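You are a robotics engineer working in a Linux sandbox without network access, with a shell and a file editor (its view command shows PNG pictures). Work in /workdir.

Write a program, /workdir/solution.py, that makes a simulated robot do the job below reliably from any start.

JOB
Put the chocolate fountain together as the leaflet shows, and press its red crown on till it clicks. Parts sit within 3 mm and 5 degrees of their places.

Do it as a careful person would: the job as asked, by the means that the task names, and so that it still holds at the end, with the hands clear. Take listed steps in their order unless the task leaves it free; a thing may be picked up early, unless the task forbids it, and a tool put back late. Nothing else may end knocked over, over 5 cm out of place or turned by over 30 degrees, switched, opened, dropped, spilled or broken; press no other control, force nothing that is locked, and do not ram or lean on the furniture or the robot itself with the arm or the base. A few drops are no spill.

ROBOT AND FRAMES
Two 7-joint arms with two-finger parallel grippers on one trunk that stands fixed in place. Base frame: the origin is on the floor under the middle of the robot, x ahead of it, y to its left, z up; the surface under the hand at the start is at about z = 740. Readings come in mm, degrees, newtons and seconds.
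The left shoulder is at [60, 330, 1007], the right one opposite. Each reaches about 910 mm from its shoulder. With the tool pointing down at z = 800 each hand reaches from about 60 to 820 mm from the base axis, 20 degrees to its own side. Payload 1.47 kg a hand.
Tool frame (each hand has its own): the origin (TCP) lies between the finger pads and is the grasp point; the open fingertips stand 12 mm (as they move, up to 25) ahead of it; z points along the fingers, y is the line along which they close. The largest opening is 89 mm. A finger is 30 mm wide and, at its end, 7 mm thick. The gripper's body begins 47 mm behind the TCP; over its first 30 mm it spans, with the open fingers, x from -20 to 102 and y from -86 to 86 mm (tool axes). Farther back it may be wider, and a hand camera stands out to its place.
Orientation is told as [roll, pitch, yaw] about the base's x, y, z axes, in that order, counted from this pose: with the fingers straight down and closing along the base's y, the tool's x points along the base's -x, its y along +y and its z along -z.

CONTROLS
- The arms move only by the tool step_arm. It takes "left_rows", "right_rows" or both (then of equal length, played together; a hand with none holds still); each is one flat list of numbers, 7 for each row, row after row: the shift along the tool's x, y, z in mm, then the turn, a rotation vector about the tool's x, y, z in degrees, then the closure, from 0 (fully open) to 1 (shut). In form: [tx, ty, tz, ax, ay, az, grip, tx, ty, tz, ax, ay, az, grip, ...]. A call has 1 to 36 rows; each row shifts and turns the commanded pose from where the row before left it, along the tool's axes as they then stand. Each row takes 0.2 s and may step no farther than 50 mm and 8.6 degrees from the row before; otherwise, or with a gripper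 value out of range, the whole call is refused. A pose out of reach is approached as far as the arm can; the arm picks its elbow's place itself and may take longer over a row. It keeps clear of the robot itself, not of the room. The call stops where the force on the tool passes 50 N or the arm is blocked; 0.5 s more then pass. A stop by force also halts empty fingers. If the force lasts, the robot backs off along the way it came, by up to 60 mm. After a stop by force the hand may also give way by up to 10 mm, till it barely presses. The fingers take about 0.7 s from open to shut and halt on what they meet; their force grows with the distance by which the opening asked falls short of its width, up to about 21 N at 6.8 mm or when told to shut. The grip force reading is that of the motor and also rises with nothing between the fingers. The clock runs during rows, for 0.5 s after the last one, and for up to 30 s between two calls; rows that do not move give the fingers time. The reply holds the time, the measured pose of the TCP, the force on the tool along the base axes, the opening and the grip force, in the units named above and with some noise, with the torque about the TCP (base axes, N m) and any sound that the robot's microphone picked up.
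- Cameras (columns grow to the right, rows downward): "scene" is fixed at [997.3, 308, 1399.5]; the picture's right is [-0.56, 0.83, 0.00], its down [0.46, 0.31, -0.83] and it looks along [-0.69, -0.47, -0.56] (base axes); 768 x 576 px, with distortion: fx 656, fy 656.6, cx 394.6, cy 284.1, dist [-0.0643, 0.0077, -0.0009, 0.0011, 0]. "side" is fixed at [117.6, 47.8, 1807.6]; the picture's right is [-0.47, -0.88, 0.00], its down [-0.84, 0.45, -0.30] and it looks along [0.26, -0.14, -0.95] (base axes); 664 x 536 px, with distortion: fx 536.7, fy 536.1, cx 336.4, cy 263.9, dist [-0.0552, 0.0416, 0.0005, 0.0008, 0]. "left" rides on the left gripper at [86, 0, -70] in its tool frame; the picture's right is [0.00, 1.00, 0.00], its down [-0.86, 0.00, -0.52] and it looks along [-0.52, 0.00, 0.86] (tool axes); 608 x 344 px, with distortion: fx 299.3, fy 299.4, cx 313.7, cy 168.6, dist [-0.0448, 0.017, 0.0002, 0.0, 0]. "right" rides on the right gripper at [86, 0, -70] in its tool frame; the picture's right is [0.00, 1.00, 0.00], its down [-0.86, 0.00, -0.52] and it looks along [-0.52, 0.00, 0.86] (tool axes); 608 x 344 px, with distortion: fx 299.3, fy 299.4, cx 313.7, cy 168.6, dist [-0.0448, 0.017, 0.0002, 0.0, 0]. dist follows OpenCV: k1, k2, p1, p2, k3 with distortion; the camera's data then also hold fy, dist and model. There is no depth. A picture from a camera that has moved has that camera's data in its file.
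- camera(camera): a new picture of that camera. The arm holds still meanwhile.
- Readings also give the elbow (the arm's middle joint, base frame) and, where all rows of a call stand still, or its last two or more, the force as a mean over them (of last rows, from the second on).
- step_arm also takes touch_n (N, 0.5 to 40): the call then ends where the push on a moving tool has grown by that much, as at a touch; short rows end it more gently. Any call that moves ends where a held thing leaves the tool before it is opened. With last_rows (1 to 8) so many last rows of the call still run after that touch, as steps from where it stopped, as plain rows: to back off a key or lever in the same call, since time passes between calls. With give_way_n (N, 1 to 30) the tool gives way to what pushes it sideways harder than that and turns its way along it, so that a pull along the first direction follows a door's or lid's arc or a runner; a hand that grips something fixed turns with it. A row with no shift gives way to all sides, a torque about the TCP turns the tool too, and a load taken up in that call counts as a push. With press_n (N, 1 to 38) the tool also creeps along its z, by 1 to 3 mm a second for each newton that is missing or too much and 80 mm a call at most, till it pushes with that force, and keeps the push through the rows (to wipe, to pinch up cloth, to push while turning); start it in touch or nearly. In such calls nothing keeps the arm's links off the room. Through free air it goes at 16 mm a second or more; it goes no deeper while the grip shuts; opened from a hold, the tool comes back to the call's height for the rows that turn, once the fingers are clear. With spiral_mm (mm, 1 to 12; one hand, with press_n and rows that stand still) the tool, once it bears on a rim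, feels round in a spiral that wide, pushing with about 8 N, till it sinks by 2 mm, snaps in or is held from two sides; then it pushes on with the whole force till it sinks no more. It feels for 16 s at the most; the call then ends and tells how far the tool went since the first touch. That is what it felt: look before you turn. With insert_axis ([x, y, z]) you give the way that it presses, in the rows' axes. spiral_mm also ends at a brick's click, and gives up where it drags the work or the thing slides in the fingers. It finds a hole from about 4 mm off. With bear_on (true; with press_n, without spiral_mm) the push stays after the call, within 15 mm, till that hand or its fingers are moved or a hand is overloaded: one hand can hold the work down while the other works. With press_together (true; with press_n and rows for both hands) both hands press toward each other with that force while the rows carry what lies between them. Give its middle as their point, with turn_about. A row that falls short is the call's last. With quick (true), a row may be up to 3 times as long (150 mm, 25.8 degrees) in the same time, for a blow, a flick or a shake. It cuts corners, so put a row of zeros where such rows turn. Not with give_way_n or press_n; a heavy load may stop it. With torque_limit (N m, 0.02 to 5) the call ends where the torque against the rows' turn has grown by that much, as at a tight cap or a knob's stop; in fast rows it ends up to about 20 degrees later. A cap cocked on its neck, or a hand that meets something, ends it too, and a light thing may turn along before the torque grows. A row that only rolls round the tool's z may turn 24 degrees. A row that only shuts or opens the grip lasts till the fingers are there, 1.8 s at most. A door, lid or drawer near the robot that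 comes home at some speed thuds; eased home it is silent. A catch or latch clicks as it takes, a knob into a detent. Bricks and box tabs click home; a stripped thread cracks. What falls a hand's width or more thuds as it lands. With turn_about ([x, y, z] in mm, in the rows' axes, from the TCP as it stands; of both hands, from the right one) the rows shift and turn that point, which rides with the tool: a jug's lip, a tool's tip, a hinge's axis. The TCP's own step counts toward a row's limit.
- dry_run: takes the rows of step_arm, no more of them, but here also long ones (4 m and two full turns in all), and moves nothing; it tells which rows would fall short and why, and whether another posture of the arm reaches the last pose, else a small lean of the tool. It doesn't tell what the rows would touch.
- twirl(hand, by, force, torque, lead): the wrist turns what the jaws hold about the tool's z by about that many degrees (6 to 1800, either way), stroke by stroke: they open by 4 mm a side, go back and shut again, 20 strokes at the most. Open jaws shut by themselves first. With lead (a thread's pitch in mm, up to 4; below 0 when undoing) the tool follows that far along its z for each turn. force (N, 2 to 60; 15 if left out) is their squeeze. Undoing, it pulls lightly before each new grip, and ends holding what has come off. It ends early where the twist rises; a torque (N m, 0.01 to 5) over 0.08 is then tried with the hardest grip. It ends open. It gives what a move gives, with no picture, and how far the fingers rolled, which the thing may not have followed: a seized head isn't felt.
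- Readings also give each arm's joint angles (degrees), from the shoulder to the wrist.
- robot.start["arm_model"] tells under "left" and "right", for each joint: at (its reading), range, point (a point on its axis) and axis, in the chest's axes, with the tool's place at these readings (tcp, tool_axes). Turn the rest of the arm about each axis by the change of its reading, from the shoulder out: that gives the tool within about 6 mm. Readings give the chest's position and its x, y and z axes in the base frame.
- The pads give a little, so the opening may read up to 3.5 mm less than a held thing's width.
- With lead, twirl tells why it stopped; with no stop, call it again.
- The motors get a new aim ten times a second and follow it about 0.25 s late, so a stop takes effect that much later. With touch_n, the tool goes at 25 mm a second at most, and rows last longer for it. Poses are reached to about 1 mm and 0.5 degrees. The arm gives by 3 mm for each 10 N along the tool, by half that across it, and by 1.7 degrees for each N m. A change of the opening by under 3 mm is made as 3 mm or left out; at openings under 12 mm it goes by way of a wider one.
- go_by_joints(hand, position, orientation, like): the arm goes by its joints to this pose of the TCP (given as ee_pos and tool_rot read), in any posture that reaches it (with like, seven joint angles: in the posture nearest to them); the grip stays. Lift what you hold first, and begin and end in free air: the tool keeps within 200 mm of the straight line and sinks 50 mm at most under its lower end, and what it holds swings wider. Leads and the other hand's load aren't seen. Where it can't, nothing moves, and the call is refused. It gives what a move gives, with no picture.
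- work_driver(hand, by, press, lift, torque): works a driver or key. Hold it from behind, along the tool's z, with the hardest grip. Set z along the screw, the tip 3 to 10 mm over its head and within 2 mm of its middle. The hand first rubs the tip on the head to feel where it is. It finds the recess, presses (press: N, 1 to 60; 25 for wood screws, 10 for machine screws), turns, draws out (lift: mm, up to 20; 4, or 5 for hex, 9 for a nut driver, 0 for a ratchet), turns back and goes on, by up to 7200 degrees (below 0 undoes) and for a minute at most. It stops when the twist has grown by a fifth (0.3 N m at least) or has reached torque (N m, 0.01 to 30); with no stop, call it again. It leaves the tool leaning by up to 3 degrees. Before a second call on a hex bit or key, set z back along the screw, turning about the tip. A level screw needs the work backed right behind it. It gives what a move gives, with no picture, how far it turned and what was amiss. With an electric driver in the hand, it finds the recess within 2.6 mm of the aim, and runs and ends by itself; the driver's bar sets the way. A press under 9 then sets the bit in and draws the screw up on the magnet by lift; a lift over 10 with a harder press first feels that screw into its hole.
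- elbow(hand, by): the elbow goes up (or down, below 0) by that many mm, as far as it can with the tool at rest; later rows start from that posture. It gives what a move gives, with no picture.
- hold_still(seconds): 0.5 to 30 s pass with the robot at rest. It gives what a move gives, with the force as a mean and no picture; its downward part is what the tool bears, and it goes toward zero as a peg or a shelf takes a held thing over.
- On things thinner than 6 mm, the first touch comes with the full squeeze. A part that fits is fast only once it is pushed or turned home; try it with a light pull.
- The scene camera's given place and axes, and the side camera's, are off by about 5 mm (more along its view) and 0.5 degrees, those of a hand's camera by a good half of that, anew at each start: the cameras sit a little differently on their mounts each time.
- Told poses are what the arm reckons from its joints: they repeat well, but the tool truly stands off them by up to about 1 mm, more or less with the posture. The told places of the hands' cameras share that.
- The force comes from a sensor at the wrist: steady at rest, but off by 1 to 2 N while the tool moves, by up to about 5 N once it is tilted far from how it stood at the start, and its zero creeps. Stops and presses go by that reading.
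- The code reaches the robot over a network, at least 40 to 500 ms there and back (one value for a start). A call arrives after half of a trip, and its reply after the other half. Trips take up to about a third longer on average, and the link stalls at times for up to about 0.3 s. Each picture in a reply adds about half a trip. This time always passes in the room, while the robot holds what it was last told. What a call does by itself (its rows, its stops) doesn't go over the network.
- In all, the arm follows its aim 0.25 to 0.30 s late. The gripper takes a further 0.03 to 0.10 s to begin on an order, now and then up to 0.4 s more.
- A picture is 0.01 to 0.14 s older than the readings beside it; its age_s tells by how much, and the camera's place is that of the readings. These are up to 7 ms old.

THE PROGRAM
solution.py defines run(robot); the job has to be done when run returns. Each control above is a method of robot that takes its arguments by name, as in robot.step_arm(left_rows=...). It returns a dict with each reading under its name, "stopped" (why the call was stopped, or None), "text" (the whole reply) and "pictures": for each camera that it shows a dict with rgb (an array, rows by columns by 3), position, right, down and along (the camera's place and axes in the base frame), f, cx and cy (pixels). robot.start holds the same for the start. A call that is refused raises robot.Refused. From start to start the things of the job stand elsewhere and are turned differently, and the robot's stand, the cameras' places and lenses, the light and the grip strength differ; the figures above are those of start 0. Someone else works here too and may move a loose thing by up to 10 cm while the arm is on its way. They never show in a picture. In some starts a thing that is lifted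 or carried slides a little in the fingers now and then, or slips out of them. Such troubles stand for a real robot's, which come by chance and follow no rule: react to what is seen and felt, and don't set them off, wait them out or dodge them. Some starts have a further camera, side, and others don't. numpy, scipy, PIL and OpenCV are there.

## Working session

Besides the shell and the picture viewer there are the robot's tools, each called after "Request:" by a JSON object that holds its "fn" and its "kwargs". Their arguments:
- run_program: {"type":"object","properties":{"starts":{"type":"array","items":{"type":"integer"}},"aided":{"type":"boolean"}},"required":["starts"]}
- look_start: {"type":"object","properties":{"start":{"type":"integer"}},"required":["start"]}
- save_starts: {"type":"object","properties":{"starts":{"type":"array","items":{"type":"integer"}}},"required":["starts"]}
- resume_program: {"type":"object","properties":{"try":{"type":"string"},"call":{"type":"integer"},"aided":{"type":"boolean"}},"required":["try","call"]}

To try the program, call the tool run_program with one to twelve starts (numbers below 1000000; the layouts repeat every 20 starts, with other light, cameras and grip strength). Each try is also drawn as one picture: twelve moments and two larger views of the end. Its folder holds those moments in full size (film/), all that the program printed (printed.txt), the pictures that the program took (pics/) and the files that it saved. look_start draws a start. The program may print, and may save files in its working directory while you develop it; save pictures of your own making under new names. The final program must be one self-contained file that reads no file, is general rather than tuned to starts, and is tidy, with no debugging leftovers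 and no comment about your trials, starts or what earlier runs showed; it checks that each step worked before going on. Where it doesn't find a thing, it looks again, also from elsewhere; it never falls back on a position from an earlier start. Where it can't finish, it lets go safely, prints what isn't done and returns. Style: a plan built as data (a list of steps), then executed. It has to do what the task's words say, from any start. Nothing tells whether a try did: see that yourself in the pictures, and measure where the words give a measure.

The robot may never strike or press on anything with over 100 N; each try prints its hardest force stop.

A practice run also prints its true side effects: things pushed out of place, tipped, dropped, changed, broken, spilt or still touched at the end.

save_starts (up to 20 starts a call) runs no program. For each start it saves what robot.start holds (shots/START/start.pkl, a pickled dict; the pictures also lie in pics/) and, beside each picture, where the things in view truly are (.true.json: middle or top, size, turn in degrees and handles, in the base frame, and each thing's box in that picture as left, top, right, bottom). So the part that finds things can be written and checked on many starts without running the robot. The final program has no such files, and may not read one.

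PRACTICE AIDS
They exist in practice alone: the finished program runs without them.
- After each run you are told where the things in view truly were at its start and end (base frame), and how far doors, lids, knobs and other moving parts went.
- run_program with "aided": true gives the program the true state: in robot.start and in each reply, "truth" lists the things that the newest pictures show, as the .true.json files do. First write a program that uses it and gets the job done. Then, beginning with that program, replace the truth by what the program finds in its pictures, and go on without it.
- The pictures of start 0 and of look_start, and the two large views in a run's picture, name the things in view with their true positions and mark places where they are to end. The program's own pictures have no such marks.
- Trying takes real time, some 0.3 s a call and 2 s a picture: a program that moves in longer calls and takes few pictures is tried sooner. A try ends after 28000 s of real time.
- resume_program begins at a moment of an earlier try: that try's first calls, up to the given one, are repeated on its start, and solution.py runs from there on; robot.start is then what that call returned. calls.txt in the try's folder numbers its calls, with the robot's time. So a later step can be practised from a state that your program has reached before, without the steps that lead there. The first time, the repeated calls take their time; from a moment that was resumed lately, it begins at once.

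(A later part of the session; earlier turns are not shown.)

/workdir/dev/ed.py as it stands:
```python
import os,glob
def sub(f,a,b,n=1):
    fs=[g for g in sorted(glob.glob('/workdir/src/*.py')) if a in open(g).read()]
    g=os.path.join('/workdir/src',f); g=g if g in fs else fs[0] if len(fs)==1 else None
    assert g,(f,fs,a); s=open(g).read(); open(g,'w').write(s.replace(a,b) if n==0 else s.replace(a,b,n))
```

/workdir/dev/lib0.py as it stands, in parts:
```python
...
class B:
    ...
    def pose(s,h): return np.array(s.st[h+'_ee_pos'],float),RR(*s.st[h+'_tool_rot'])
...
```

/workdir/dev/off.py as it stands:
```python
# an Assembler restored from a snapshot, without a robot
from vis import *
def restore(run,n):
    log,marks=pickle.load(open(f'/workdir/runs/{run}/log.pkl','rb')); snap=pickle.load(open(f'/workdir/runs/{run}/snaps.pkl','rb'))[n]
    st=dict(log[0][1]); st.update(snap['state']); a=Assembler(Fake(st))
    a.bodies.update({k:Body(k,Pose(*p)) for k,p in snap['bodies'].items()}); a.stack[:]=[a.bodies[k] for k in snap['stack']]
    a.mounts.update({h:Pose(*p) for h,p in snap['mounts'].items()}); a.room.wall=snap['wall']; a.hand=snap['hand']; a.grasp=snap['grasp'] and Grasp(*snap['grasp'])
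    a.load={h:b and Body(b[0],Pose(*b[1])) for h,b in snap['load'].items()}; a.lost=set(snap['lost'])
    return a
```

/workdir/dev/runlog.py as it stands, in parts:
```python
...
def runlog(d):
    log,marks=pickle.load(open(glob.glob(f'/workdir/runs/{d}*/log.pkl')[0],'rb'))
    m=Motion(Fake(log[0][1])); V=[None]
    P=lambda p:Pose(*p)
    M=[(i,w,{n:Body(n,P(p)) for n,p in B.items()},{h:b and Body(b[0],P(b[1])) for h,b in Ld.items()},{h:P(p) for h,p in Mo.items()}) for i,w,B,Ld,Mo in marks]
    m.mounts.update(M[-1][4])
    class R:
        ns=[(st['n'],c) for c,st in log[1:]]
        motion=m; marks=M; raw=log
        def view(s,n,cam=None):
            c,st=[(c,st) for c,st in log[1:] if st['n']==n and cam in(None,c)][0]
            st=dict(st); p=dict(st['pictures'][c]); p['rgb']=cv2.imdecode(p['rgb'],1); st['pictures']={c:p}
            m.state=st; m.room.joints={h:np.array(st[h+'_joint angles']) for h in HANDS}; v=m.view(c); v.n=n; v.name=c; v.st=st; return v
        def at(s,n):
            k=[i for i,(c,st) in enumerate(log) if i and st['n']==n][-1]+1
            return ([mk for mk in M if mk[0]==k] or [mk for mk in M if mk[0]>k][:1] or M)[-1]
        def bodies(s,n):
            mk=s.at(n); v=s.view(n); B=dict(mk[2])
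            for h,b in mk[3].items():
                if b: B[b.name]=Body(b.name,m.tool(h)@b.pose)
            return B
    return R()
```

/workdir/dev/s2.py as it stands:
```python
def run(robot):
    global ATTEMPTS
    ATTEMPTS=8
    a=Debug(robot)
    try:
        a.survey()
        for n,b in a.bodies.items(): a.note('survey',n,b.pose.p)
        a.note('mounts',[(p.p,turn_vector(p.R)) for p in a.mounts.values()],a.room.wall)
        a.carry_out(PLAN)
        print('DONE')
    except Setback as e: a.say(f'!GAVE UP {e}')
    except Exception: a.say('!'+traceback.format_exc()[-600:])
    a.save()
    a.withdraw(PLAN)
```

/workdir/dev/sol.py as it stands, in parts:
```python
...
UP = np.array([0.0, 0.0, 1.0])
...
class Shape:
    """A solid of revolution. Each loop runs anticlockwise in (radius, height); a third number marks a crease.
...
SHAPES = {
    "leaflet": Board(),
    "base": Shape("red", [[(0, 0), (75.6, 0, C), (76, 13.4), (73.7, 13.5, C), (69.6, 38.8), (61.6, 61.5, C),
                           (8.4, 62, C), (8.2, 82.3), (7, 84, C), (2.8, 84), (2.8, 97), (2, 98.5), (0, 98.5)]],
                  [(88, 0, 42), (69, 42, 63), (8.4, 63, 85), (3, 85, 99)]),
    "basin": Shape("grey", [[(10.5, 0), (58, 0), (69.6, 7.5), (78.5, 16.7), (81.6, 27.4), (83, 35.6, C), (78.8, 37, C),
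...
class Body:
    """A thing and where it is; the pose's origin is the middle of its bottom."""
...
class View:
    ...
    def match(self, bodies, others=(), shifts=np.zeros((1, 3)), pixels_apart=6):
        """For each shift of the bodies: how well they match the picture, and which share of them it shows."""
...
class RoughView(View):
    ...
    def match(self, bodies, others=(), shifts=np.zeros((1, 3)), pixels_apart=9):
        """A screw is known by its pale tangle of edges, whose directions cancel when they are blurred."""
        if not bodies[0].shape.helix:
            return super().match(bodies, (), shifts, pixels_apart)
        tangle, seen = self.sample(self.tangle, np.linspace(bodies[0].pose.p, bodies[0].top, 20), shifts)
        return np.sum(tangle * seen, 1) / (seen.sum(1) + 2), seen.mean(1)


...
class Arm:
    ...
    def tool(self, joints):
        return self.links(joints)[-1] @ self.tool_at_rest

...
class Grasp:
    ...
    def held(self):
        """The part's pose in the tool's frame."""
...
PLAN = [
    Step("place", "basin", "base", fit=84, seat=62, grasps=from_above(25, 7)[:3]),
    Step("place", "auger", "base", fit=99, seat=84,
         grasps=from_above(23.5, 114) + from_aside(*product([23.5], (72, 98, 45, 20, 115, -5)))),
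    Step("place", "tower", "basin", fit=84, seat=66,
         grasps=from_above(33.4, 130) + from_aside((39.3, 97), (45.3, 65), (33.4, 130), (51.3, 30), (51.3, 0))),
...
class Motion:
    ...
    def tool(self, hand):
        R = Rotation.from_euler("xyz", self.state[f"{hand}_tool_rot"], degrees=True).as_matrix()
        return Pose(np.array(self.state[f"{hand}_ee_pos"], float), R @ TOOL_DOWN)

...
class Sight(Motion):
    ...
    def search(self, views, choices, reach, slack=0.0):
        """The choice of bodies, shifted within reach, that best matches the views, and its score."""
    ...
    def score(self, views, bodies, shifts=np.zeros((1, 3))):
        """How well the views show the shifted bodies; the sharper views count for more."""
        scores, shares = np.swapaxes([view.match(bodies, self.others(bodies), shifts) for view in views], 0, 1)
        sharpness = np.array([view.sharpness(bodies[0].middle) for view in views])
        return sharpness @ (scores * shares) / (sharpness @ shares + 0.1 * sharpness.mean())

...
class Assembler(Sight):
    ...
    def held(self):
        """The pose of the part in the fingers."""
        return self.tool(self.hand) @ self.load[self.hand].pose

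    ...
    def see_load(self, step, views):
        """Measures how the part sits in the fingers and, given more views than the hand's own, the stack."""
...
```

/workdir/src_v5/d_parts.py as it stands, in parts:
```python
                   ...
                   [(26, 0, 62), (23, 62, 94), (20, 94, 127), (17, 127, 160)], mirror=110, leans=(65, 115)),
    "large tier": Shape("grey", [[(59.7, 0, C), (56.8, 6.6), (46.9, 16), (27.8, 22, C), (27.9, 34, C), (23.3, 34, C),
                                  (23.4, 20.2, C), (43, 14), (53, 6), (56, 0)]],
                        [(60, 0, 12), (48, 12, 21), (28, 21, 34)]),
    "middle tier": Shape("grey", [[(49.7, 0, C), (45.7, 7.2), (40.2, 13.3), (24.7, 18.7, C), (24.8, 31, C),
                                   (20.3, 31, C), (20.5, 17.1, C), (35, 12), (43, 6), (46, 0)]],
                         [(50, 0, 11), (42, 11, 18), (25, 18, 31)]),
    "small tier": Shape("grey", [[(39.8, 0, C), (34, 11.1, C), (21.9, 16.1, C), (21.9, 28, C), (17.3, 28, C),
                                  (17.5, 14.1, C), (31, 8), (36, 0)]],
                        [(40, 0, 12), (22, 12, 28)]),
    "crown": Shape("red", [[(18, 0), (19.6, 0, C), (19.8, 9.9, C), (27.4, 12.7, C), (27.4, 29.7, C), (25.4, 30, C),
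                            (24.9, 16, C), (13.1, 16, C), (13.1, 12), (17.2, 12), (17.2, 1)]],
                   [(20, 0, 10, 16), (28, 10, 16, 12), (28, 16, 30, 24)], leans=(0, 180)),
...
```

```bash
cd /workdir && cat > dev/t26.py <<'EOF'
from runlog import *
from off import restore
import re,sys,sol
cases=[]
for f in sorted(sum([glob.glob(f'/workdir/runs/{p}*/notes.txt') for p in ('040','045')],[])):
    run=f.split('/')[-2]; st=None; first=False; R=None
    for l in open(f):
        m=re.search(r' choose (.*) (left|right) (\S+)',l)
        if m: first=m[1]=='crown'
        m=re.match(r'(\d+) .* stack (tower) .* err \[(.*?)\]',l)
        if m: st=(int(m[1]),np.array(m[3].split(),float))
        m=re.match(r'(\d+) .* load (.*?) \S+ \S+ err \[(.*?)\]',l)
        if m and st and st[0]==int(m[1]) and first:
            first=False; n=st[0]; R=R or runlog(run); a=restore(run,n); V=[R.view(k) for k in(n-2,n-1,n)]
            for v in V: v.mounts=a.mounts
            e=np.array(m[3].split(),float); e[:2]-=st[1]
            rel=a.held.p-a.bodies['tower'].pose.p-e
            cases.append((run,n,V,rel))
    del R
step=PLAN[6]
def test(name,loop):
    SHAPES['crown']=Shape('red',[loop],[(20, 0, 10, 16), (28, 10, 16, 12), (28, 16, 30, 24)],leans=(0,180)); E=[]
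    for run,n,V,rel in cases:
        a=restore(run,n)
        for v in V: v.offset=np.zeros(3)
        a.see_load(step,V); e=a.held.p-a.bodies['tower'].pose.p-rel; y=a.tool(a.hand).R[:,1]
        E.append([e@np.cross(UP,y),e@y,e[2],a.score(V[:1],[Body('crown',a.held)])[0]*10,a.held.lean])
    print(name,np.mean(E,0).round(2).tolist(),np.std(E,0).round(2).tolist(),flush=True)
C='c'
def loop(o=27.4,i=25.4,top=29.7,f=24.9,fl=16,h=13.1): return [(18, 0), (19.6, 0, C), (19.8, 9.9, C), (o, 12.7, C), (o, top, C), (i, 30, C),(f, fl, C), (h, fl, C), (h, 12), (17.2, 12), (17.2, 1)]
for kw in eval(sys.argv[1]): test(str(kw),loop(**kw))
EOF
cd dev && timeout 570 python t26.py "[{},dict(o=27.7,i=25.6),dict(o=27.7,i=25.7,f=25.2),dict(o=27.7,i=25.4),dict(o=27.7,i=25.7,f=25.2,top=30),dict(o=28,i=25.7,f=25.2,top=30)]"
```

```text
Traceback (most recent call last):
  File "/workdir/dev/t26.py", line 14, in <module>
    first=False; n=st[0]; R=R or runlog(run); a=restore(run,n); V=[R.view(k) for k in(n-2,n-1,n)]
                                                                   ~~~~~~^^^
  File "/workdir/dev/runlog.py", line 12, in view
    c,st=[(c,st) for c,st in log[1:] if st['n']==n and cam in(None,c)][0]
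         ~~~~~~~~~~~~~~~~~~~~~~~~~~~~~~~~~~~~~~~~~~~~~~~~~~~~~~~~~~~~~^^^
IndexError: list index out of range
```

```bash
cd /workdir/dev && sed -i 's/V=\[R.view(k) for k in(n-2,n-1,n)\]/V=[R.view(k) for k,c in [x for x in R.ns if x[0]<=n][-3:]]; assert [v.name for v in V][2]=="scene"/; s/^    del R/    R=None/' t26.py && timeout 570 python t26.py "[{},dict(o=27.7,i=25.6),dict(o=27.7,i=25.7,f=25.2),dict(o=27.7,i=25.4),dict(o=27.7,i=25.7,f=25.2,top=30),dict(o=28,i=25.7,f=25.2,top=30)]"
```

```text
Traceback (most recent call last):
  File "/workdir/dev/t26.py", line 31, in <module>
    for kw in eval(sys.argv[1]): test(str(kw),loop(**kw))
                                 ~~~~^^^^^^^^^^^^^^^^^^^^
  File "/workdir/dev/t26.py", line 26, in test
    a.see_load(step,V); e=a.held.p-a.bodies['tower'].pose.p-rel; y=a.tool(a.hand).R[:,1]
    ~~~~~~~~~~^^^^^^^^
  File "/workdir/dev/sol.py", line 1487, in see_load
    self.find_stack(views)
    ~~~~~~~~~~~~~~~^^^^^^^
  File "/workdir/dev/sol.py", line 1460, in find_stack
    raise Setback("the fountain isn't where it was")
sol.Setback: the fountain isn't where it was
```

```bash
cd /workdir/dev && sed -i "s#glob.glob(f'/workdir/runs/{d}\*/log.pkl')\[0\]#sorted(glob.glob(f'/workdir/runs/{d}*/log.pkl'),key=len)[0]#" runlog.py && timeout 570 python t26.py "[{},dict(o=27.7,i=25.6),dict(o=27.7,i=25.7,f=25.2),dict(o=27.7,i=25.4),dict(o=27.7,i=25.7,f=25.2,top=30),dict(o=28,i=25.7,f=25.2,top=30)]"
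```

```text
{} [0.65, 0.12, 0.88, 6.05, 0.7] [0.44, 0.66, 0.58, 0.36, 0.47]
{'o': 27.7, 'i': 25.6} [0.16, 0.12, 0.5, 6.05, 0.58] [0.43, 0.66, 0.52, 0.39, 0.52]
{'o': 27.7, 'i': 25.7, 'f': 25.2} [0.13, 0.13, 0.46, 6.01, 0.55] [0.43, 0.66, 0.51, 0.36, 0.51]
{'o': 27.7, 'i': 25.4} [0.22, 0.14, 0.55, 5.97, 0.62] [0.48, 0.65, 0.55, 0.41, 0.54]
{'o': 27.7, 'i': 25.7, 'f': 25.2, 'top': 30} [0.09, 0.15, 0.24, 5.98, 0.72] [0.42, 0.63, 0.6, 0.38, 0.58]
{'o': 28, 'i': 25.7, 'f': 25.2, 'top': 30} [-0.2, 0.15, 0.07, 5.84, 0.58] [0.41, 0.66, 0.44, 0.37, 0.55]
```

```bash
cd /workdir/dev && python - <<'EOF'
s=open('t26.py').read()
s=s.replace("first=m[1]=='crown'","first=m[1]==NAME").replace("cases=[]","cases=[]; NAME=sys.argv[1]")
s=s.replace("step=PLAN[6]","step=[s for s in PLAN if s.part==NAME][0]; OLD=SHAPES[NAME]")
i=s.index("    SHAPES['crown']=Shape"); j=s.index("; E=[]")
s=s[:i]+"    SHAPES[NAME]=Shape(OLD.colour,[[(r*loop,z,'c')[:2+int(c)] for (r,z),c in zip(OLD.start,OLD.crease)]],[tuple(b) for b in OLD.bulk])"+s[j:]
s=s.replace("Body('crown',a.held)","Body(NAME,a.held)")
s=s[:s.index("C='c'")]+"for k in eval(sys.argv[2]): test(f'{NAME} {k}',k)\n"
open('t27.py','w').write(s)
EOF
(timeout 280 python t27.py "middle tier" "[1,1.004,1.008]"; timeout 280 python t27.py "small tier" "[1,1.004,1.008]") & timeout 560 python t27.py "large tier" "[1,1.004,1.008]"; wait
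```

```text
large tier 1 [0.35, -0.02, 0.4, 6.23, 0.22] [0.55, 0.4, 0.54, 0.52, 0.1]
middle tier 1 [0.42, 0.08, 0.33, 6.54, 0.23] [0.51, 0.52, 0.52, 0.45, 0.13]
large tier 1.004 [0.2, -0.02, 0.38, 6.23, 0.21] [0.52, 0.4, 0.54, 0.55, 0.08]
middle tier 1.004 [0.21, 0.08, 0.19, 6.55, 0.22] [0.51, 0.51, 0.5, 0.44, 0.13]
large tier 1.008 [0.0, -0.02, 0.37, 6.23, 0.22] [0.53, 0.4, 0.55, 0.56, 0.09]
middle tier 1.008 [-0.01, 0.09, 0.06, 6.56, 0.22] [0.5, 0.49, 0.49, 0.46, 0.13]
small tier 1 [0.26, -0.06, 0.2, 6.49, 0.2] [0.45, 0.45, 0.43, 0.31, 0.11]
small tier 1.004 [0.1, -0.04, 0.08, 6.47, 0.21] [0.43, 0.44, 0.42, 0.29, 0.11]
small tier 1.008 [-0.08, -0.04, -0.05, 6.45, 0.26] [0.42, 0.45, 0.43, 0.32, 0.11]
```

```bash
cd /workdir && python - <<'EOF'
import sys; sys.path.insert(0,'dev')
from ed import sub
sub('d_parts.py','''[[(59.7, 0, C), (56.8, 6.6), (46.9, 16), (27.8, 22, C), (27.9, 34, C), (23.3, 34, C),
                                  (23.4, 20.2, C),''','''[[(60, 0, C), (57.3, 6.6), (47.3, 16), (28, 22, C), (28, 34, C), (23.5, 34, C),
                                  (23.5, 20.2, C),''')
sub('d_parts.py','''[[(49.7, 0, C), (45.7, 7.2), (40.2, 13.3), (24.7, 18.7, C), (24.8, 31, C),
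                                   (20.3, 31, C), (20.5, 17.1, C),''','''[[(50, 0, C), (46.1, 7.2), (40.5, 13.3), (25, 18.7, C), (25, 31, C),
                                   (20.5, 31, C), (20.6, 17.1, C),''')
sub('d_parts.py','''[[(39.8, 0, C), (34, 11.1, C), (21.9, 16.1, C), (21.9, 28, C), (17.3, 28, C),
                                  (17.5, 14.1, C),''','''[[(40, 0, C), (34.2, 11.1, C), (22, 16.1, C), (22, 28, C), (17.4, 28, C),
                                  (17.6, 14.1, C),''')
sub('d_parts.py','''(27.4, 12.7, C), (27.4, 29.7, C), (25.4, 30, C),
                            (24.9, 16, C),''','''(27.8, 12.7, C), (27.8, 29.9, C), (25.7, 30, C),
                            (25.1, 16, C),''')
EOF
bash dev/mk2.sh dev/dbg.py dev/s2.py && python -c "import ast;ast.parse(open('solution.py').read());print('ok')"
```

```text
ok
```

Request:
{"fn": "run_program", "kwargs": {"starts": [5,6,8,10,11,18,19], "aided": true}}

```text
start 5: the program ran to its end; ended at 610 s after 360 calls; force stops 0; side effects: none; picture: runs/048_start5/film.png
truly, at the start (base frame, mm): fountain base middle [458.0, 14.0, 789.0], turned -83.0 degrees; fountain basin middle [399.0, 251.0, 758.0], turned 130.0 degrees; fountain auger middle [654.0, 246.0, 827.0], turned -113.0 degrees; fountain tower middle [612.0, -46.0, 820.0], turned 11.0 degrees; large fountain tier middle [376.0, -160.0, 757.0], turned -104.0 degrees; middle fountain tier middle [365.0, -367.0, 755.0], turned 117.0 degrees; small fountain tier middle [514.0, -137.0, 754.0], turned -109.0 degrees; auger guide middle [651.0, -259.0, 756.0], turned -166.0 degrees; fountain crown middle [507.0, -274.0, 755.0], turned -104.0 degrees; drying peg middle [654.0, 246.0, 752.0], turned -113.0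 degrees
truly, at the end (base frame, mm): fountain base middle [458.0, 14.0, 789.0], turned -83.0 degrees; fountain basin middle [458.0, 14.0, 821.0], turned 130.0 degrees; fountain auger middle [458.0, 15.0, 901.0], turned -138.0 degrees; fountain tower middle [458.0, 14.0, 886.0], turned 13.0 degrees; large fountain tier middle [457.0, 15.0, 865.0], turned 50.0 degrees; middle fountain tier middle [457.0, 15.0, 898.0], turned 72.0 degrees; small fountain tier middle [458.0, 14.0, 932.0], turned -116.0 degrees; auger guide middle [458.0, 14.0, 987.0], turned -160.0 degrees; fountain crown middle [458.0, 14.0, 969.0], turned -88.0 degrees; drying peg middle [654.0, 246.0, 752.0], turned -113.0 degrees
!152 step_arm STOP stopped in row 5 (right hand): the held thing left the tool; the commanded pose is now the measured one
Trying again: the large tier has left the fingers.
DONE

start 6: the program ran to its end; ended at 1162 s after 621 calls; force stops 0; side effects: none; picture: runs/048_start6/film.png
truly, at the start (base frame, mm): fountain base middle [386.0, -51.0, 789.0], turned 87.0 degrees; fountain basin middle [372.0, 148.0, 758.0], turned 82.0 degrees; fountain auger middle [577.0, 163.0, 827.0], turned -117.0 degrees; fountain tower middle [482.0, -249.0, 820.0], turned -60.0 degrees; large fountain tier middle [327.0, -221.0, 757.0], turned -92.0 degrees; middle fountain tier middle [347.0, -461.0, 755.0], turned -14.0 degrees; small fountain tier middle [589.0, 17.0, 754.0], turned 19.0 degrees; auger guide middle [549.0, -365.0, 756.0], turned -13.0 degrees; fountain crown middle [308.0, -348.0, 755.0], turned -111.0 degrees; fountain leaflet middle [774.0, -263.0, 873.0], turned -95.0 degrees; drying peg middle [577.0, 163.0, 752.0], turned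 -117.0 degrees
truly, at the end (base frame, mm): fountain base middle [386.0, -51.0, 789.0], turned 87.0 degrees; fountain basin middle [387.0, -52.0, 821.0], turned 82.0 degrees; fountain auger middle [387.0, -51.0, 901.0], turned -142.0 degrees; fountain tower middle [386.0, -52.0, 886.0], turned -9.0 degrees; large fountain tier middle [385.0, -52.0, 865.0], turned -77.0 degrees; middle fountain tier middle [386.0, -53.0, 898.0], turned 1.0 degrees; small fountain tier middle [387.0, -52.0, 932.0], turned 2.0 degrees; auger guide middle [387.0, -52.0, 987.0], turned 5.0 degrees; fountain crown middle [386.0, -52.0, 969.0], turned -81.0 degrees; drying peg middle [577.0, 167.0, 752.0], turned -118.0 degrees
!91 go_by_joints STOP stopped (left hand): the held thing left the tool; the commanded pose is now the measured one
!91 heard: thud
Trying again: the left arm was stopped (left hand): the held thing left the tool; the commanded pose is now the measured one.
Trying again: the hand met something on its way to the auger.
Trying again: the hand met something on its way to the auger.
Trying again: the hand met something on its way to the auger.
Trying again: the hand met something on its way to the auger.
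Trying again: the hand met something on its way to the auger.
Trying again: the hand met something on its way to the auger.
DONE

start 8: the program ran to its end; ended at 751 s after 347 calls; force stops 0; side effects: none; picture: runs/048_start8/film.png
truly, at the start (base frame, mm): fountain base middle [628.0, 3.0, 789.0], turned -89.0 degrees; fountain basin middle [516.0, 228.0, 758.0], turned -111.0 degrees; fountain auger middle [706.0, 231.0, 827.0], turned -86.0 degrees; fountain tower middle [766.0, 145.0, 820.0], turned 143.0 degrees; large fountain tier middle [561.0, -266.0, 757.0], turned 171.0 degrees; middle fountain tier middle [497.0, -426.0, 755.0], turned -138.0 degrees; small fountain tier middle [709.0, -135.0, 754.0], turned -180.0 degrees; auger guide middle [685.0, -320.0, 756.0], turned 143.0 degrees; fountain crown middle [595.0, -137.0, 755.0], turned -178.0 degrees; drying peg middle [706.0, 231.0, 752.0], turned -86.0 degrees
truly, at the end (base frame, mm): fountain base middle [628.0, 3.0, 789.0], turned -89.0 degrees; fountain basin middle [628.0, 2.0, 821.0], turned -110.0 degrees; fountain auger middle [628.0, 2.0, 901.0], turned -101.0 degrees; fountain tower middle [628.0, 2.0, 886.0], turned 133.0 degrees; large fountain tier middle [628.0, 2.0, 865.0], turned -171.0 degrees; middle fountain tier middle [628.0, 3.0, 898.0], turned 87.0 degrees; small fountain tier middle [628.0, 2.0, 932.0], turned 150.0 degrees; auger guide middle [628.0, 3.0, 987.0], turned -172.0 degrees; fountain crown middle [628.0, 2.0, 969.0], turned -178.0 degrees; drying peg middle [706.0, 231.0, 752.0], turned -86.0 degrees; fountain leaflet middle [888.0, -199.0, 873.0], turned -94.0 degrees
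DONE

start 10: the program ran to its end; ended at 941 s after 529 calls; force stops 0; side effects: none; picture: runs/048_start10/film.png
truly, at the start (base frame, mm): fountain base middle [458.0, -18.0, 789.0], turned -1.0 degrees; fountain basin middle [402.0, 277.0, 758.0], turned -128.0 degrees; fountain auger middle [701.0, 114.0, 827.0], turned -55.0 degrees; fountain tower middle [502.0, 115.0, 820.0], turned 83.0 degrees; large fountain tier middle [404.0, -185.0, 757.0], turned -88.0 degrees; middle fountain tier middle [429.0, -358.0, 755.0], turned -27.0 degrees; small fountain tier middle [609.0, -109.0, 754.0], turned -9.0 degrees; auger guide middle [581.0, -295.0, 756.0], turned 38.0 degrees; fountain crown middle [337.0, -68.0, 755.0], turned 91.0 degrees; fountain leaflet middle [803.0, -221.0, 873.0], turned -93.0 degrees
truly, at the end (base frame, mm): fountain base middle [458.0, -18.0, 789.0], turned -1.0 degrees; fountain basin middle [458.0, -18.0, 821.0], turned -157.0 degrees; fountain auger middle [458.0, -18.0, 901.0], turned -80.0 degrees; fountain tower middle [459.0, -18.0, 886.0], turned 69.0 degrees; large fountain tier middle [460.0, -18.0, 865.0], turned 151.0 degrees; middle fountain tier middle [459.0, -19.0, 898.0], turned -75.0 degrees; small fountain tier middle [459.0, -18.0, 932.0], turned -10.0 degrees; auger guide middle [458.0, -18.0, 987.0], turned 68.0 degrees; fountain crown middle [459.0, -18.0, 969.0], turned 90.0 degrees; drying peg middle [701.0, 114.0, 752.0], turned -55.0 degrees
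Trying again: the large tier won't go down.
!491 step_arm STOP stopped in row 2 (right hand): the held thing left the tool; the commanded pose is now the measured one
DONE

start 11: the program ran to its end; ended at 707 s after 374 calls; force stops 0; side effects: none; picture: runs/048_start11/film.png
truly, at the start (base frame, mm): fountain base middle [578.0, -12.0, 789.0], turned 175.0 degrees; fountain basin middle [461.0, 250.0, 758.0], turned -138.0 degrees; fountain auger middle [697.0, 249.0, 827.0], turned -69.0 degrees; fountain tower middle [431.0, 13.0, 820.0], turned 96.0 degrees; large fountain tier middle [455.0, -175.0, 757.0], turned -90.0 degrees; middle fountain tier middle [469.0, -313.0, 755.0], turned 92.0 degrees; small fountain tier middle [616.0, -159.0, 754.0], turned -77.0 degrees; auger guide middle [621.0, -280.0, 756.0], turned -156.0 degrees; fountain crown middle [491.0, -421.0, 755.0], turned -1.0 degrees
truly, at the end (base frame, mm): fountain base middle [648.0, -27.0, 789.0], turned 178.0 degrees; fountain basin middle [649.0, -27.0, 821.0], turned -149.0 degrees; fountain auger middle [649.0, -28.0, 901.0], turned -104.0 degrees; fountain tower middle [649.0, -28.0, 886.0], turned 21.0 degrees; large fountain tier middle [649.0, -28.0, 865.0], turned -150.0 degrees; middle fountain tier middle [648.0, -29.0, 898.0], turned -12.0 degrees; small fountain tier middle [648.0, -28.0, 932.0], turned -106.0 degrees; auger guide middle [649.0, -28.0, 987.0], turned -126.0 degrees; fountain crown middle [649.0, -28.0, 969.0], turned 59.0 degrees; drying peg middle [697.0, 249.0, 752.0], turned -69.0 degrees; fountain leaflet middle [850.0, -174.0, 873.0], turned -100.0 degrees
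!36 MOVED base [578.0, -12.0, 789.0] -> [648.0, -27.0, 789.0] tilt 0
DONE

start 18: the program ran to its end; ended at 686 s after 358 calls; force stops 0; side effects: none; picture: runs/048_start18/film.png
truly, at the start (base frame, mm): fountain base middle [393.0, 22.0, 789.0], turned -90.0 degrees; fountain basin middle [353.0, 252.0, 758.0], turned -13.0 degrees; fountain auger middle [583.0, 184.0, 827.0], turned -92.0 degrees; fountain tower middle [578.0, 37.0, 820.0], turned 61.0 degrees; large fountain tier middle [361.0, -157.0, 757.0], turned -94.0 degrees; middle fountain tier middle [391.0, -352.0, 755.0], turned 99.0 degrees; small fountain tier middle [582.0, -79.0, 754.0], turned 176.0 degrees; auger guide middle [517.0, -175.0, 756.0], turned 2.0 degrees; fountain crown middle [574.0, -272.0, 755.0], turned -77.0 degrees; drying peg middle [583.0, 184.0, 752.0], turned -92.0 degrees; fountain leaflet middle [764.0, -221.0, 873.0], turned -96.0 degrees
truly, at the end (base frame, mm): fountain base middle [393.0, 22.0, 789.0], turned -90.0 degrees; fountain basin middle [393.0, 22.0, 821.0], turned -43.0 degrees; fountain auger middle [394.0, 22.0, 901.0], turned -113.0 degrees; fountain tower middle [394.0, 22.0, 886.0], turned 102.0 degrees; large fountain tier middle [393.0, 22.0, 865.0], turned -63.0 degrees; middle fountain tier middle [393.0, 22.0, 898.0], turned 84.0 degrees; small fountain tier middle [393.0, 22.0, 932.0], turned 172.0 degrees; auger guide middle [394.0, 23.0, 987.0], turned 17.0 degrees; fountain crown middle [394.0, 22.0, 969.0], turned -44.0 degrees; drying peg middle [583.0, 184.0, 752.0], turned -92.0 degrees
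DONE

start 19: the program ran to its end; ended at 674 s after 356 calls; force stops 0; side effects: none; picture: runs/048_start19/film.png
truly, at the start (base frame, mm): fountain base middle [435.0, 3.0, 789.0], turned -4.0 degrees; fountain basin middle [415.0, 210.0, 758.0], turned -165.0 degrees; fountain auger middle [659.0, 91.0, 827.0], turned -73.0 degrees; fountain tower middle [594.0, 1.0, 820.0], turned -29.0 degrees; large fountain tier middle [408.0, -164.0, 757.0], turned -91.0 degrees; middle fountain tier middle [464.0, -382.0, 755.0], turned -1.0 degrees; small fountain tier middle [609.0, -144.0, 754.0], turned 84.0 degrees; auger guide middle [551.0, -236.0, 756.0], turned 78.0 degrees; fountain crown middle [641.0, -305.0, 755.0], turned -71.0 degrees; drying peg middle [659.0, 91.0, 752.0], turned -73.0 degrees
truly, at the end (base frame, mm): fountain base middle [435.0, 3.0, 789.0], turned -4.0 degrees; fountain basin middle [435.0, 2.0, 821.0], turned -165.0 degrees; fountain auger middle [435.0, 3.0, 901.0], turned -75.0 degrees; fountain tower middle [435.0, 2.0, 886.0], turned -30.0 degrees; large fountain tier middle [433.0, 2.0, 865.0], turned -65.0 degrees; middle fountain tier middle [434.0, 2.0, 898.0], turned -46.0 degrees; small fountain tier middle [435.0, 2.0, 932.0], turned 96.0 degrees; auger guide middle [435.0, 3.0, 987.0], turned 93.0 degrees; fountain crown middle [435.0, 2.0, 969.0], turned -41.0 degrees; drying peg middle [659.0, 91.0, 752.0], turned -73.0 degrees
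DONE
```

```bash
cd /workdir; ls; ls dev | head -80; ls runs | tail -30; wc -l src/*.py
```

```text
dev
pics
runs
shots
solution.py
src
src_v1
src_v2
src_v3
src_v4
src_v5
start0
tools_common.py
armov.py
build.sh
bundle.py
cases.py
chaos.py
chk.py
dbg.py
e1.py
e2.py
e3.py
e4.py
e5.py
e6.py
e7.py
e8.py
ed.py
fallback_033.py
final.py
final_044.py
final_047.py
g1.py
g2.py
g3.py
inj.py
inj2.py
inj3.py
ins.py
kin0.py
lf.py
lib0.py
loc.py
loc2.py
mk.sh
mk2.sh
mkr.py
mont.py
n.sh
o.png
off.py
r1.py
r2.py
r3.py
rect.py
rel.py
run.py
runlog.py
s1.py
s2.py
s3.py
s4.py
shapes.py
sol.py
sol_old.py
t10.py
t11.py
t12.py
t13.py
t14.py
t15.py
t16.py
t17.py
t18.py
t19.py
t2.py
t20.py
t21.py
t22.py
t23.py
t24.py
t25.py
t26.py
t27.py
t3.py
t4.py
t5.py
t6.py
t7.py
t8.py
t9.py
t_cam.py
044_start112
044_start113
045_start1
045_start12
045_start14
045_start16
045_start17
045_start2
045_start3
045_start8
046_start15
046_start4
046_start9
047_start114
047_start115
047_start116
047_start117
047_start118
047_start119
047_start120
047_start121
047_start122
047_start123
048_start10
048_start11
048_start18
048_start19
048_start5
048_start6
048_start8
   18 src/a_head.py
   97 src/b_geom.py
  135 src/c_shapes.py
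   86 src/d_parts.py
  263 src/e_vision.py
  240 src/f_arms.py
   82 src/g_plan.py
  123 src/h_motion.py
  253 src/i_sight.py
  429 src/j_work.py
 1726 total
```

```bash
cd /workdir; cat runs/048_start6/notes.txt | cut -c1-220 | head -120
```

```text
26 37s survey leaflet [776.3 -265.6 740.0] 0.61 err [2.3 -2.6]
26 37s survey base [386.4 -51.3 740.0] 0.69 err [0.38 -0.26]
26 37s survey basin [374.2 145.5 740.0] 0.72 err [2.2 -2.5]
26 37s survey large tier [326.9 -219.9 740.0] 0.67 err [-0.13 1.1]
26 37s survey middle tier [346.0 -461.1 740.0] 0.55 err [-0.99 -0.10]
26 37s survey small tier [586.9 14.1 740.0] 0.54 err [-2.1 -2.9]
26 37s survey crown [308.9 -347.7 740.0] 0.62 err [0.91 0.25]
26 37s survey guide [550.0 -366.8 740.0] 0.42 err [1.00 -1.8]
26 37s survey tower [482.1 -250.2 740.0] 0.36 err [0.14 -1.2]
26 37s survey auger [576.3 161.1 750.0] 0.42 err [-0.68 -1.9]
31 75s check base [386.5 -51.5 740.0] 0.63 228.7 err [0.53 -0.48]
31 75s check small tier [589.5 16.4 740.0] 0.55 403.8 err [0.55 -0.57]
36 82s check large tier [326.7 -221.2 740.0] 0.48 420.0 err [-0.31 -0.25]
36 82s check crown [307.2 -348.8 740.0] 0.45 542.6 err [-0.77 -0.77]
36 82s check middle tier [346.8 -461.4 740.0] 0.37 646.6 err [-0.18 -0.42]
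36 82s check tower [481.6 -249.7 740.0] 0.28 435.2 err [-0.37 -0.68]
36 82s check base [386.5 -51.5 740.0] 0.62 248.2 err [0.53 -0.48]
42 91s check large tier [326.7 -221.2 740.0] 0.63 314.3 err [-0.31 -0.25]
42 91s check base [386.5 -51.5 740.0] 0.58 233.5 err [0.53 -0.48]
47 98s check basin [372.6 148.1 740.0] 0.55 448.5 err [0.61 0.10]
47 98s check base [386.5 -51.5 740.0] 0.62 253.4 err [0.53 -0.48]
47 98s check small tier [589.5 16.4 740.0] 0.52 389.0 err [0.55 -0.57]
50 100s survey leaflet [776.5 -265.5 740.0] err [2.5 -2.5]
50 100s survey base [386.5 -51.7 740.0] err [0.46 -0.67]
50 100s survey basin [372.0 147.7 740.0] err [-0.03 -0.27]
50 100s survey large tier [327.1 -221.5 740.0] err [0.07 -0.48]
50 100s survey middle tier [347.7 -461.6 740.0] err [0.74 -0.57]
50 100s survey small tier [589.2 16.7 740.0] err [0.22 -0.31]
50 100s survey crown [307.9 -349.1 740.0] err [-0.07 -1.1]
50 100s survey guide [549.7 -365.7 740.0] err [0.69 -0.69]
50 100s survey tower [482.1 -249.6 740.0] err [0.10 -0.55]
50 100s survey auger [577.1 163.2 750.0] err [0.09 0.23]
50 100s survey peg [576.8 163.0 740.0] err [-0.17 -0.04]
50 100s mounts (([-1.6 1.9 1.5] [-0.05 -0.07 -0.12]) ([2.6 1.5 -3.5] [-0.15 0.05 -0.14]) ([-5.8 0.56 2.9] [0.12 0.39 0.13]) ([0.00 0.00 0.00] [0.00 0.00 0.00])) -550.0
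50 100s choose basin left 0
53 108s confirm basin [372.8 147.9 740.0] 0.72 err [0.82 -0.05]
53 108s check basin [372.8 147.9 740.0] 0.62 199.5 err [0.82 -0.05]
55 112s confirm basin [372.1 148.2 740.0] 0.65 err [0.12 0.20]
55 112s check basin [372.1 148.2 740.0] 0.55 135.8 err [0.12 0.20]
57 114s confirm basin [372.4 147.9 740.0] 0.65 err [0.42 -0.06]
57 114s check basin [372.4 147.9 740.0] 0.55 117.0 err [0.42 -0.06]
58 115s at grip [-0.28 -0.66 -0.11]
59 117s closed 24.8 [-0.40 -0.30 -0.50]
61 119s slide basin [-0.28 -0.06 0.45]
61 119s load basin 0.61 0.23 err [-0.29 0.36 0.85] tilt 0
61 119s carry 4.70 199.5
67 126s slide basin [0.04 -0.01 0.02]
67 126s find stack 0.68 [0.00 0.00 0.00]
67 126s stack base [386.2 -51.9 740.0] ([-0.71 -2.0 1.7] [0.36 0.08 1.1]) err [0.21 -0.87]
67 126s load basin 0.62 0.19 err [-0.20 -0.81 0.60] tilt 0
68 bring basin by [ -0.6   1.  -12.1] miss [ 0.4 -0.1  0.1] lean 0.11 
70 bring basin by [ -0.4   0.2 -21.6] miss [-0.2 -0.2 -0.8] lean 0.11 
70 133s gate [-0.17 -0.16 2.2] [0.00 0.00 0.00]
71 bring basin by [ 0.2  0.2 -6.2] miss [ 0.1  0.1 -0.7] lean 0.11 
72 bring basin by [ -0.1  -0.1 -19.3] miss [ 0.5 -0.1  2.7] lean 0.11 STOP
72 140s lower [0.53 -0.06 0.70] [-0.70 0.20 -0.60]
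77 144s find stack 0.45 [0.70 1.4 0.00]
77 144s seated basin [0.28 -0.90 -0.32] 0.05 0.67 TRUE [1.0 -1.0] 62.0 tilt 0
77 144s choose auger left 0
80 148s confirm auger [576.9 163.2 750.0] 0.38 err [-0.14 0.16]
80 148s check crown [307.9 -349.1 740.0] 0.40 707.1 err [-0.07 -1.1]
80 148s check base [386.6 -51.1 740.0] 0.57 429.4 err [0.59 -0.12]
80 148s check small tier [589.2 16.7 740.0] 0.52 378.4 err [0.22 -0.31]
80 148s check auger [576.9 163.2 750.0] 0.33 243.0 err [-0.14 0.16]
82 153s confirm auger [577.0 162.9 750.0] 0.55 err [0.04 -0.14]
82 153s check small tier [589.2 16.7 740.0] 0.47 326.0 err [0.22 -0.31]
82 153s check auger [577.0 162.9 750.0] 0.48 178.9 err [0.04 -0.14]
84 155s confirm auger [577.0 162.5 750.0] 0.57 err [-0.02 -0.48]
84 155s check auger [577.0 162.5 750.0] 0.50 154.7 err [-0.02 -0.48]
85 156s at grip [0.08 0.02 0.83]
86 158s closed 22.8 [0.00 -0.20 0.00]
88 160s slide auger [0.48 0.63 0.21]
88 160s load auger 0.52 0.33 err [-0.44 -0.31 0.01] tilt 0
88 160s carry 41.4 286.5
!91 go_by_joints STOP stopped (left hand): the held thing left the tool; the commanded pose is now the measured one
!91 heard: thud
!91 RECOVER the left arm was stopped (left hand): the held thing left the tool; the commanded pose is now the measured one
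92 167s slipped auger [505.0 67.7 820.2]
107 190s fallen auger [571.8 94.1 752.1] 89.8 0.37 err [0.83 0.13 0.07] tilt 90
107 190s confirm auger [578.1 163.0 750.0] 0.26 err [7.1 69.0]
119 226s fallen auger [571.6 93.7 752.0] 89.8 0.41 err [0.60 -0.34 0.04] tilt 90
119 226s check small tier [589.2 16.7 740.0] 0.54 451.2 err [0.22 -0.31]
119 226s check auger [503.9 56.9 751.8] 0.28 440.1 err [-67.1 -37.1]
119 226s choose auger left -75
124 234s confirm auger [502.2 56.9 751.6] 0.60 err [-68.8 -37.1]
124 234s check small tier [589.2 16.7 740.0] 0.61 240.4 err [0.22 -0.31]
124 234s check auger [502.2 56.9 751.6] 0.53 216.2 err [-68.8 -37.1]
126 238s confirm auger [504.0 57.7 751.4] 0.63 err [-67.0 -36.3]
126 238s check auger [504.0 57.7 751.4] 0.55 147.8 err [-67.0 -36.3]
!127 RECOVER the hand met something on its way to the auger
142 262s fallen auger [571.8 93.8 751.4] 89.5 0.41 err [0.79 -0.22 -0.55] tilt 90
142 262s confirm auger [577.5 162.5 750.0] 0.23 err [6.5 68.5]
155 304s fallen auger [571.7 94.0 750.6] 89.3 0.37 err [0.68 -0.02 -1.4] tilt 90
155 304s check small tier [589.2 16.7 740.0] 0.50 404.9 err [0.22 -0.31]
155 304s check auger [504.1 57.0 749.6] 0.32 393.6 err [-66.9 -37.0]
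155 304s choose auger left -75
163 316s confirm auger [504.3 57.2 751.5] 0.59 err [-66.7 -36.8]
163 316s check small tier [589.2 16.7 740.0] 0.59 239.8 err [0.22 -0.31]
163 316s check auger [504.3 57.2 751.5] 0.52 214.8 err [-66.7 -36.8]
165 320s confirm auger [505.0 58.1 751.3] 0.65 err [-66.0 -35.9]
165 320s check auger [505.0 58.1 751.3] 0.57 148.1 err [-66.0 -35.9]
!166 RECOVER the hand met something on its way to the auger
181 343s fallen auger [572.5 93.8 749.8] 89.0 0.39 err [1.5 -0.16 -2.2] tilt 90
181 343s confirm auger [578.0 161.8 750.0] 0.26 err [7.0 67.8]
194 385s fallen auger [571.8 93.9 750.2] 89.5 0.37 err [0.78 -0.14 -1.8] tilt 90
194 385s check small tier [589.2 16.7 740.0] 0.49 404.6 err [0.22 -0.31]
194 385s check auger [504.1 57.2 749.5] 0.32 393.5 err [-66.9 -36.8]
194 385s choose auger left -75
198 392s confirm auger [504.4 57.4 751.6] 0.58 err [-66.6 -36.6]
198 392s check small tier [589.2 16.7 740.0] 0.59 238.3 err [0.22 -0.31]
198 392s check auger [504.4 57.4 751.6] 0.51 212.5 err [-66.6 -36.6]
200 396s confirm auger [503.4 57.3 751.5] 0.61 err [-67.6 -36.7]
200 396s check auger [503.4 57.3 751.5] 0.54 150.8 err [-67.6 -36.7]
!201 RECOVER the hand met something on its way to the auger
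216 420s fallen auger [572.0 93.9 751.7] 89.5 0.38 err [1.0 -0.09 -0.28] tilt 90
216 420s confirm auger [577.1 161.9 750.0] 0.23 err [6.1 67.9]
229 461s fallen auger [571.5 93.5 751.8] 89.5 0.41 err [0.46 -0.45 -0.15] tilt 90
229 461s check small tier [589.2 16.7 740.0] 0.49 404.8 err [0.22 -0.31]
229 461s check auger [503.8 56.7 751.2] 0.23 392.4 err [-67.2 -37.3]
229 461s choose auger left -75
```

```bash
cd /workdir; cat runs/048_start6/notes.txt | cut -c1-220 | sed -n 120,200p; sed -n 120,130p runs/048_start6/calls.txt | cut -c1-400
```

```text
229 461s choose auger left -75
233 468s confirm auger [502.4 57.0 751.5] 0.59 err [-68.6 -37.0]
233 468s check small tier [589.2 16.7 740.0] 0.61 240.6 err [0.22 -0.31]
233 468s check auger [502.4 57.0 751.5] 0.52 216.3 err [-68.6 -37.0]
235 472s confirm auger [502.4 56.6 751.4] 0.60 err [-68.6 -37.4]
235 472s check auger [502.4 56.6 751.4] 0.53 149.8 err [-68.6 -37.4]
!236 RECOVER the hand met something on its way to the auger
251 496s fallen auger [571.9 93.5 750.6] 89.8 0.36 err [0.88 -0.52 -1.4] tilt 90
251 496s confirm auger [577.1 162.0 750.0] 0.25 err [6.1 68.0]
264 537s fallen auger [571.6 93.5 751.4] 89.5 0.41 err [0.64 -0.50 -0.60] tilt 90
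264 537s check small tier [589.2 16.7 740.0] 0.50 405.4 err [0.22 -0.31]
264 537s check auger [504.0 56.7 750.7] 0.28 393.6 err [-67.0 -37.3]
264 537s choose auger left -75
268 544s confirm auger [502.1 56.2 751.3] 0.60 err [-68.9 -37.8]
268 544s check small tier [589.2 16.7 740.0] 0.59 239.5 err [0.22 -0.31]
268 544s check auger [502.1 56.2 751.3] 0.53 215.9 err [-68.9 -37.8]
270 548s confirm auger [502.8 57.0 751.2] 0.59 err [-68.2 -37.0]
270 548s check auger [502.8 57.0 751.2] 0.52 149.0 err [-68.2 -37.0]
!271 RECOVER the hand met something on its way to the auger
286 572s fallen auger [571.5 93.7 751.7] 89.6 0.41 err [0.53 -0.26 -0.30] tilt 90
286 572s confirm auger [578.1 162.0 750.0] 0.27 err [7.1 68.0]
299 615s fallen auger [571.4 93.5 751.6] 89.7 0.38 err [0.43 -0.46 -0.39] tilt 90
299 615s check small tier [589.2 16.7 740.0] 0.48 404.7 err [0.22 -0.31]
299 615s check auger [503.8 56.7 751.2] 0.17 392.6 err [-67.2 -37.3]
312 635s fallen auger [572.0 93.8 751.9] 89.5 0.38 err [1.0 -0.16 -0.08] tilt 90
312 635s confirm auger [577.4 163.1 750.0] 0.25 err [6.4 69.1]
325 676s fallen auger [571.5 93.7 751.5] 89.6 0.42 err [0.48 -0.35 -0.53] tilt 90
325 676s check small tier [589.2 16.7 740.0] 0.50 405.1 err [0.22 -0.31]
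325 676s check auger [503.9 56.8 750.9] 0.25 393.1 err [-67.1 -37.2]
325 676s choose auger left -75
329 683s confirm auger [502.3 56.1 751.6] 0.61 err [-68.7 -37.9]
329 683s check small tier [589.2 16.7 740.0] 0.59 240.2 err [0.22 -0.31]
329 683s check auger [502.3 56.1 751.6] 0.54 216.2 err [-68.7 -37.9]
331 687s confirm auger [502.5 57.0 751.3] 0.61 err [-68.5 -37.0]
331 687s check auger [502.5 57.0 751.3] 0.54 148.8 err [-68.5 -37.0]
!332 RECOVER the hand met something on its way to the auger
347 711s fallen auger [571.7 93.7 751.6] 89.6 0.37 err [0.66 -0.26 -0.36] tilt 90
347 711s confirm auger [577.0 163.9 750.0] 0.28 err [6.0 69.9]
360 752s fallen auger [571.6 93.8 751.3] 89.6 0.41 err [0.57 -0.24 -0.66] tilt 90
360 752s check small tier [589.2 16.7 740.0] 0.50 406.5 err [0.22 -0.31]
360 752s check auger [504.0 56.9 750.8] 0.26 394.5 err [-67.0 -37.1]
360 752s choose auger left -75
364 759s confirm auger [502.7 56.2 751.8] 0.63 err [-68.3 -37.8]
364 759s check small tier [589.2 16.7 740.0] 0.57 240.7 err [0.22 -0.31]
364 759s check auger [502.7 56.2 751.8] 0.56 216.3 err [-68.3 -37.8]
366 763s confirm auger [502.6 56.9 751.5] 0.59 err [-68.4 -37.1]
366 763s check auger [502.6 56.9 751.5] 0.52 149.4 err [-68.4 -37.1]
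368 765s confirm auger [504.0 57.7 751.7] 0.56 err [-67.0 -36.3]
368 765s check auger [504.0 57.7 751.7] 0.50 129.6 err [-67.0 -36.3]
369 766s at grip [0.30 -0.23 -0.20]
370 768s closed 23.1 [-0.50 -0.50 -0.10]
372 770s slide auger [0.02 0.64 0.45]
372 770s load auger 0.50 89.4 err [0.81 0.13 0.47] tilt 90
372 770s carry 27.2 160.7
381 780s slide auger [-0.37 -0.41 0.04]
381 780s find stack 0.67 [-0.70 -1.4 0.00]
381 780s stack base [386.9 -50.8 740.0] ([0.13 -0.10 1.2] [0.59 0.93 -0.40]) err [0.90 0.20]
381 780s load auger 0.41 0.50 err [0.16 1.2 -0.32] tilt 1
382 bring auger by [  0.6   0.1 -10.7] miss [ 0.1 -0.4  0.6] lean 0.15 
384 bring auger by [-0.1  0.3 -7.8] miss [ 0.2 -0.2  0.7] lean 0.15 
384 786s gate [0.24 -0.20 3.7] [0.00 0.00 0.00]
385 bring auger by [-0.2  0.2 -7.7] miss [-0.7 -0.1  0.1] lean 0.15 
386 bring auger by [  0.7   0.1 -13.1] miss [ 0.1 -0.7  2.4] lean 0.08 STOP
386 792s lower [0.08 -0.65 0.39] [-0.90 -0.70 0.40]
391 797s find stack 0.75 [0.00 -1.4 0.00]
391 797s seated auger [1.0 0.27 -0.17] 0.19 0.36 TRUE [1.0 0.00] 84.0 tilt 0
391 797s choose tower right 0
397 805s confirm tower [482.0 -249.3 740.0] 0.66 err [0.01 -0.25]
397 805s check large tier [327.1 -221.5 740.0] 0.63 345.6 err [0.07 -0.48]
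397 805s check tower [482.0 -249.3 740.0] 0.58 262.7 err [0.01 -0.25]
397 805s check small tier [589.2 16.7 740.0] 0.42 487.5 err [0.22 -0.31]
399 809s confirm tower [481.6 -248.8 740.0] 0.48 err [-0.39 0.23]
399 809s check large tier [327.1 -221.5 740.0] 0.62 279.5 err [0.07 -0.48]
399 809s check tower [481.6 -248.8 740.0] 0.42 193.2 err [-0.39 0.23]
399 809s check small tier [589.2 16.7 740.0] 0.49 442.2 err [0.22 -0.31]
401 811s confirm tower [481.5 -248.9 740.0] 0.56 err [-0.48 0.13]
401 811s check large tier [327.1 -221.5 740.0] 0.61 257.3 err [0.07 -0.48]
401 811s check tower [481.5 -248.9 740.0] 0.49 170.6 err [-0.48 0.13]
402 812s at grip [0.62 -0.17 0.16]
403 814s closed 33.7 [1.2 -0.10 1.2]
405 816s slide tower [0.46 -0.78 0.65]
120 231.0 s go_by_joints
121 231.1 s camera
122 232.2 s step_arm
123 234.3 s go_by_joints
124 234.4 s camera
125 238.3 s step_arm
126 238.4 s camera
127 240.7 s step_arm
128 241.9 s step_arm
129 242.9 s step_arm
130 245.3 s step_arm
```

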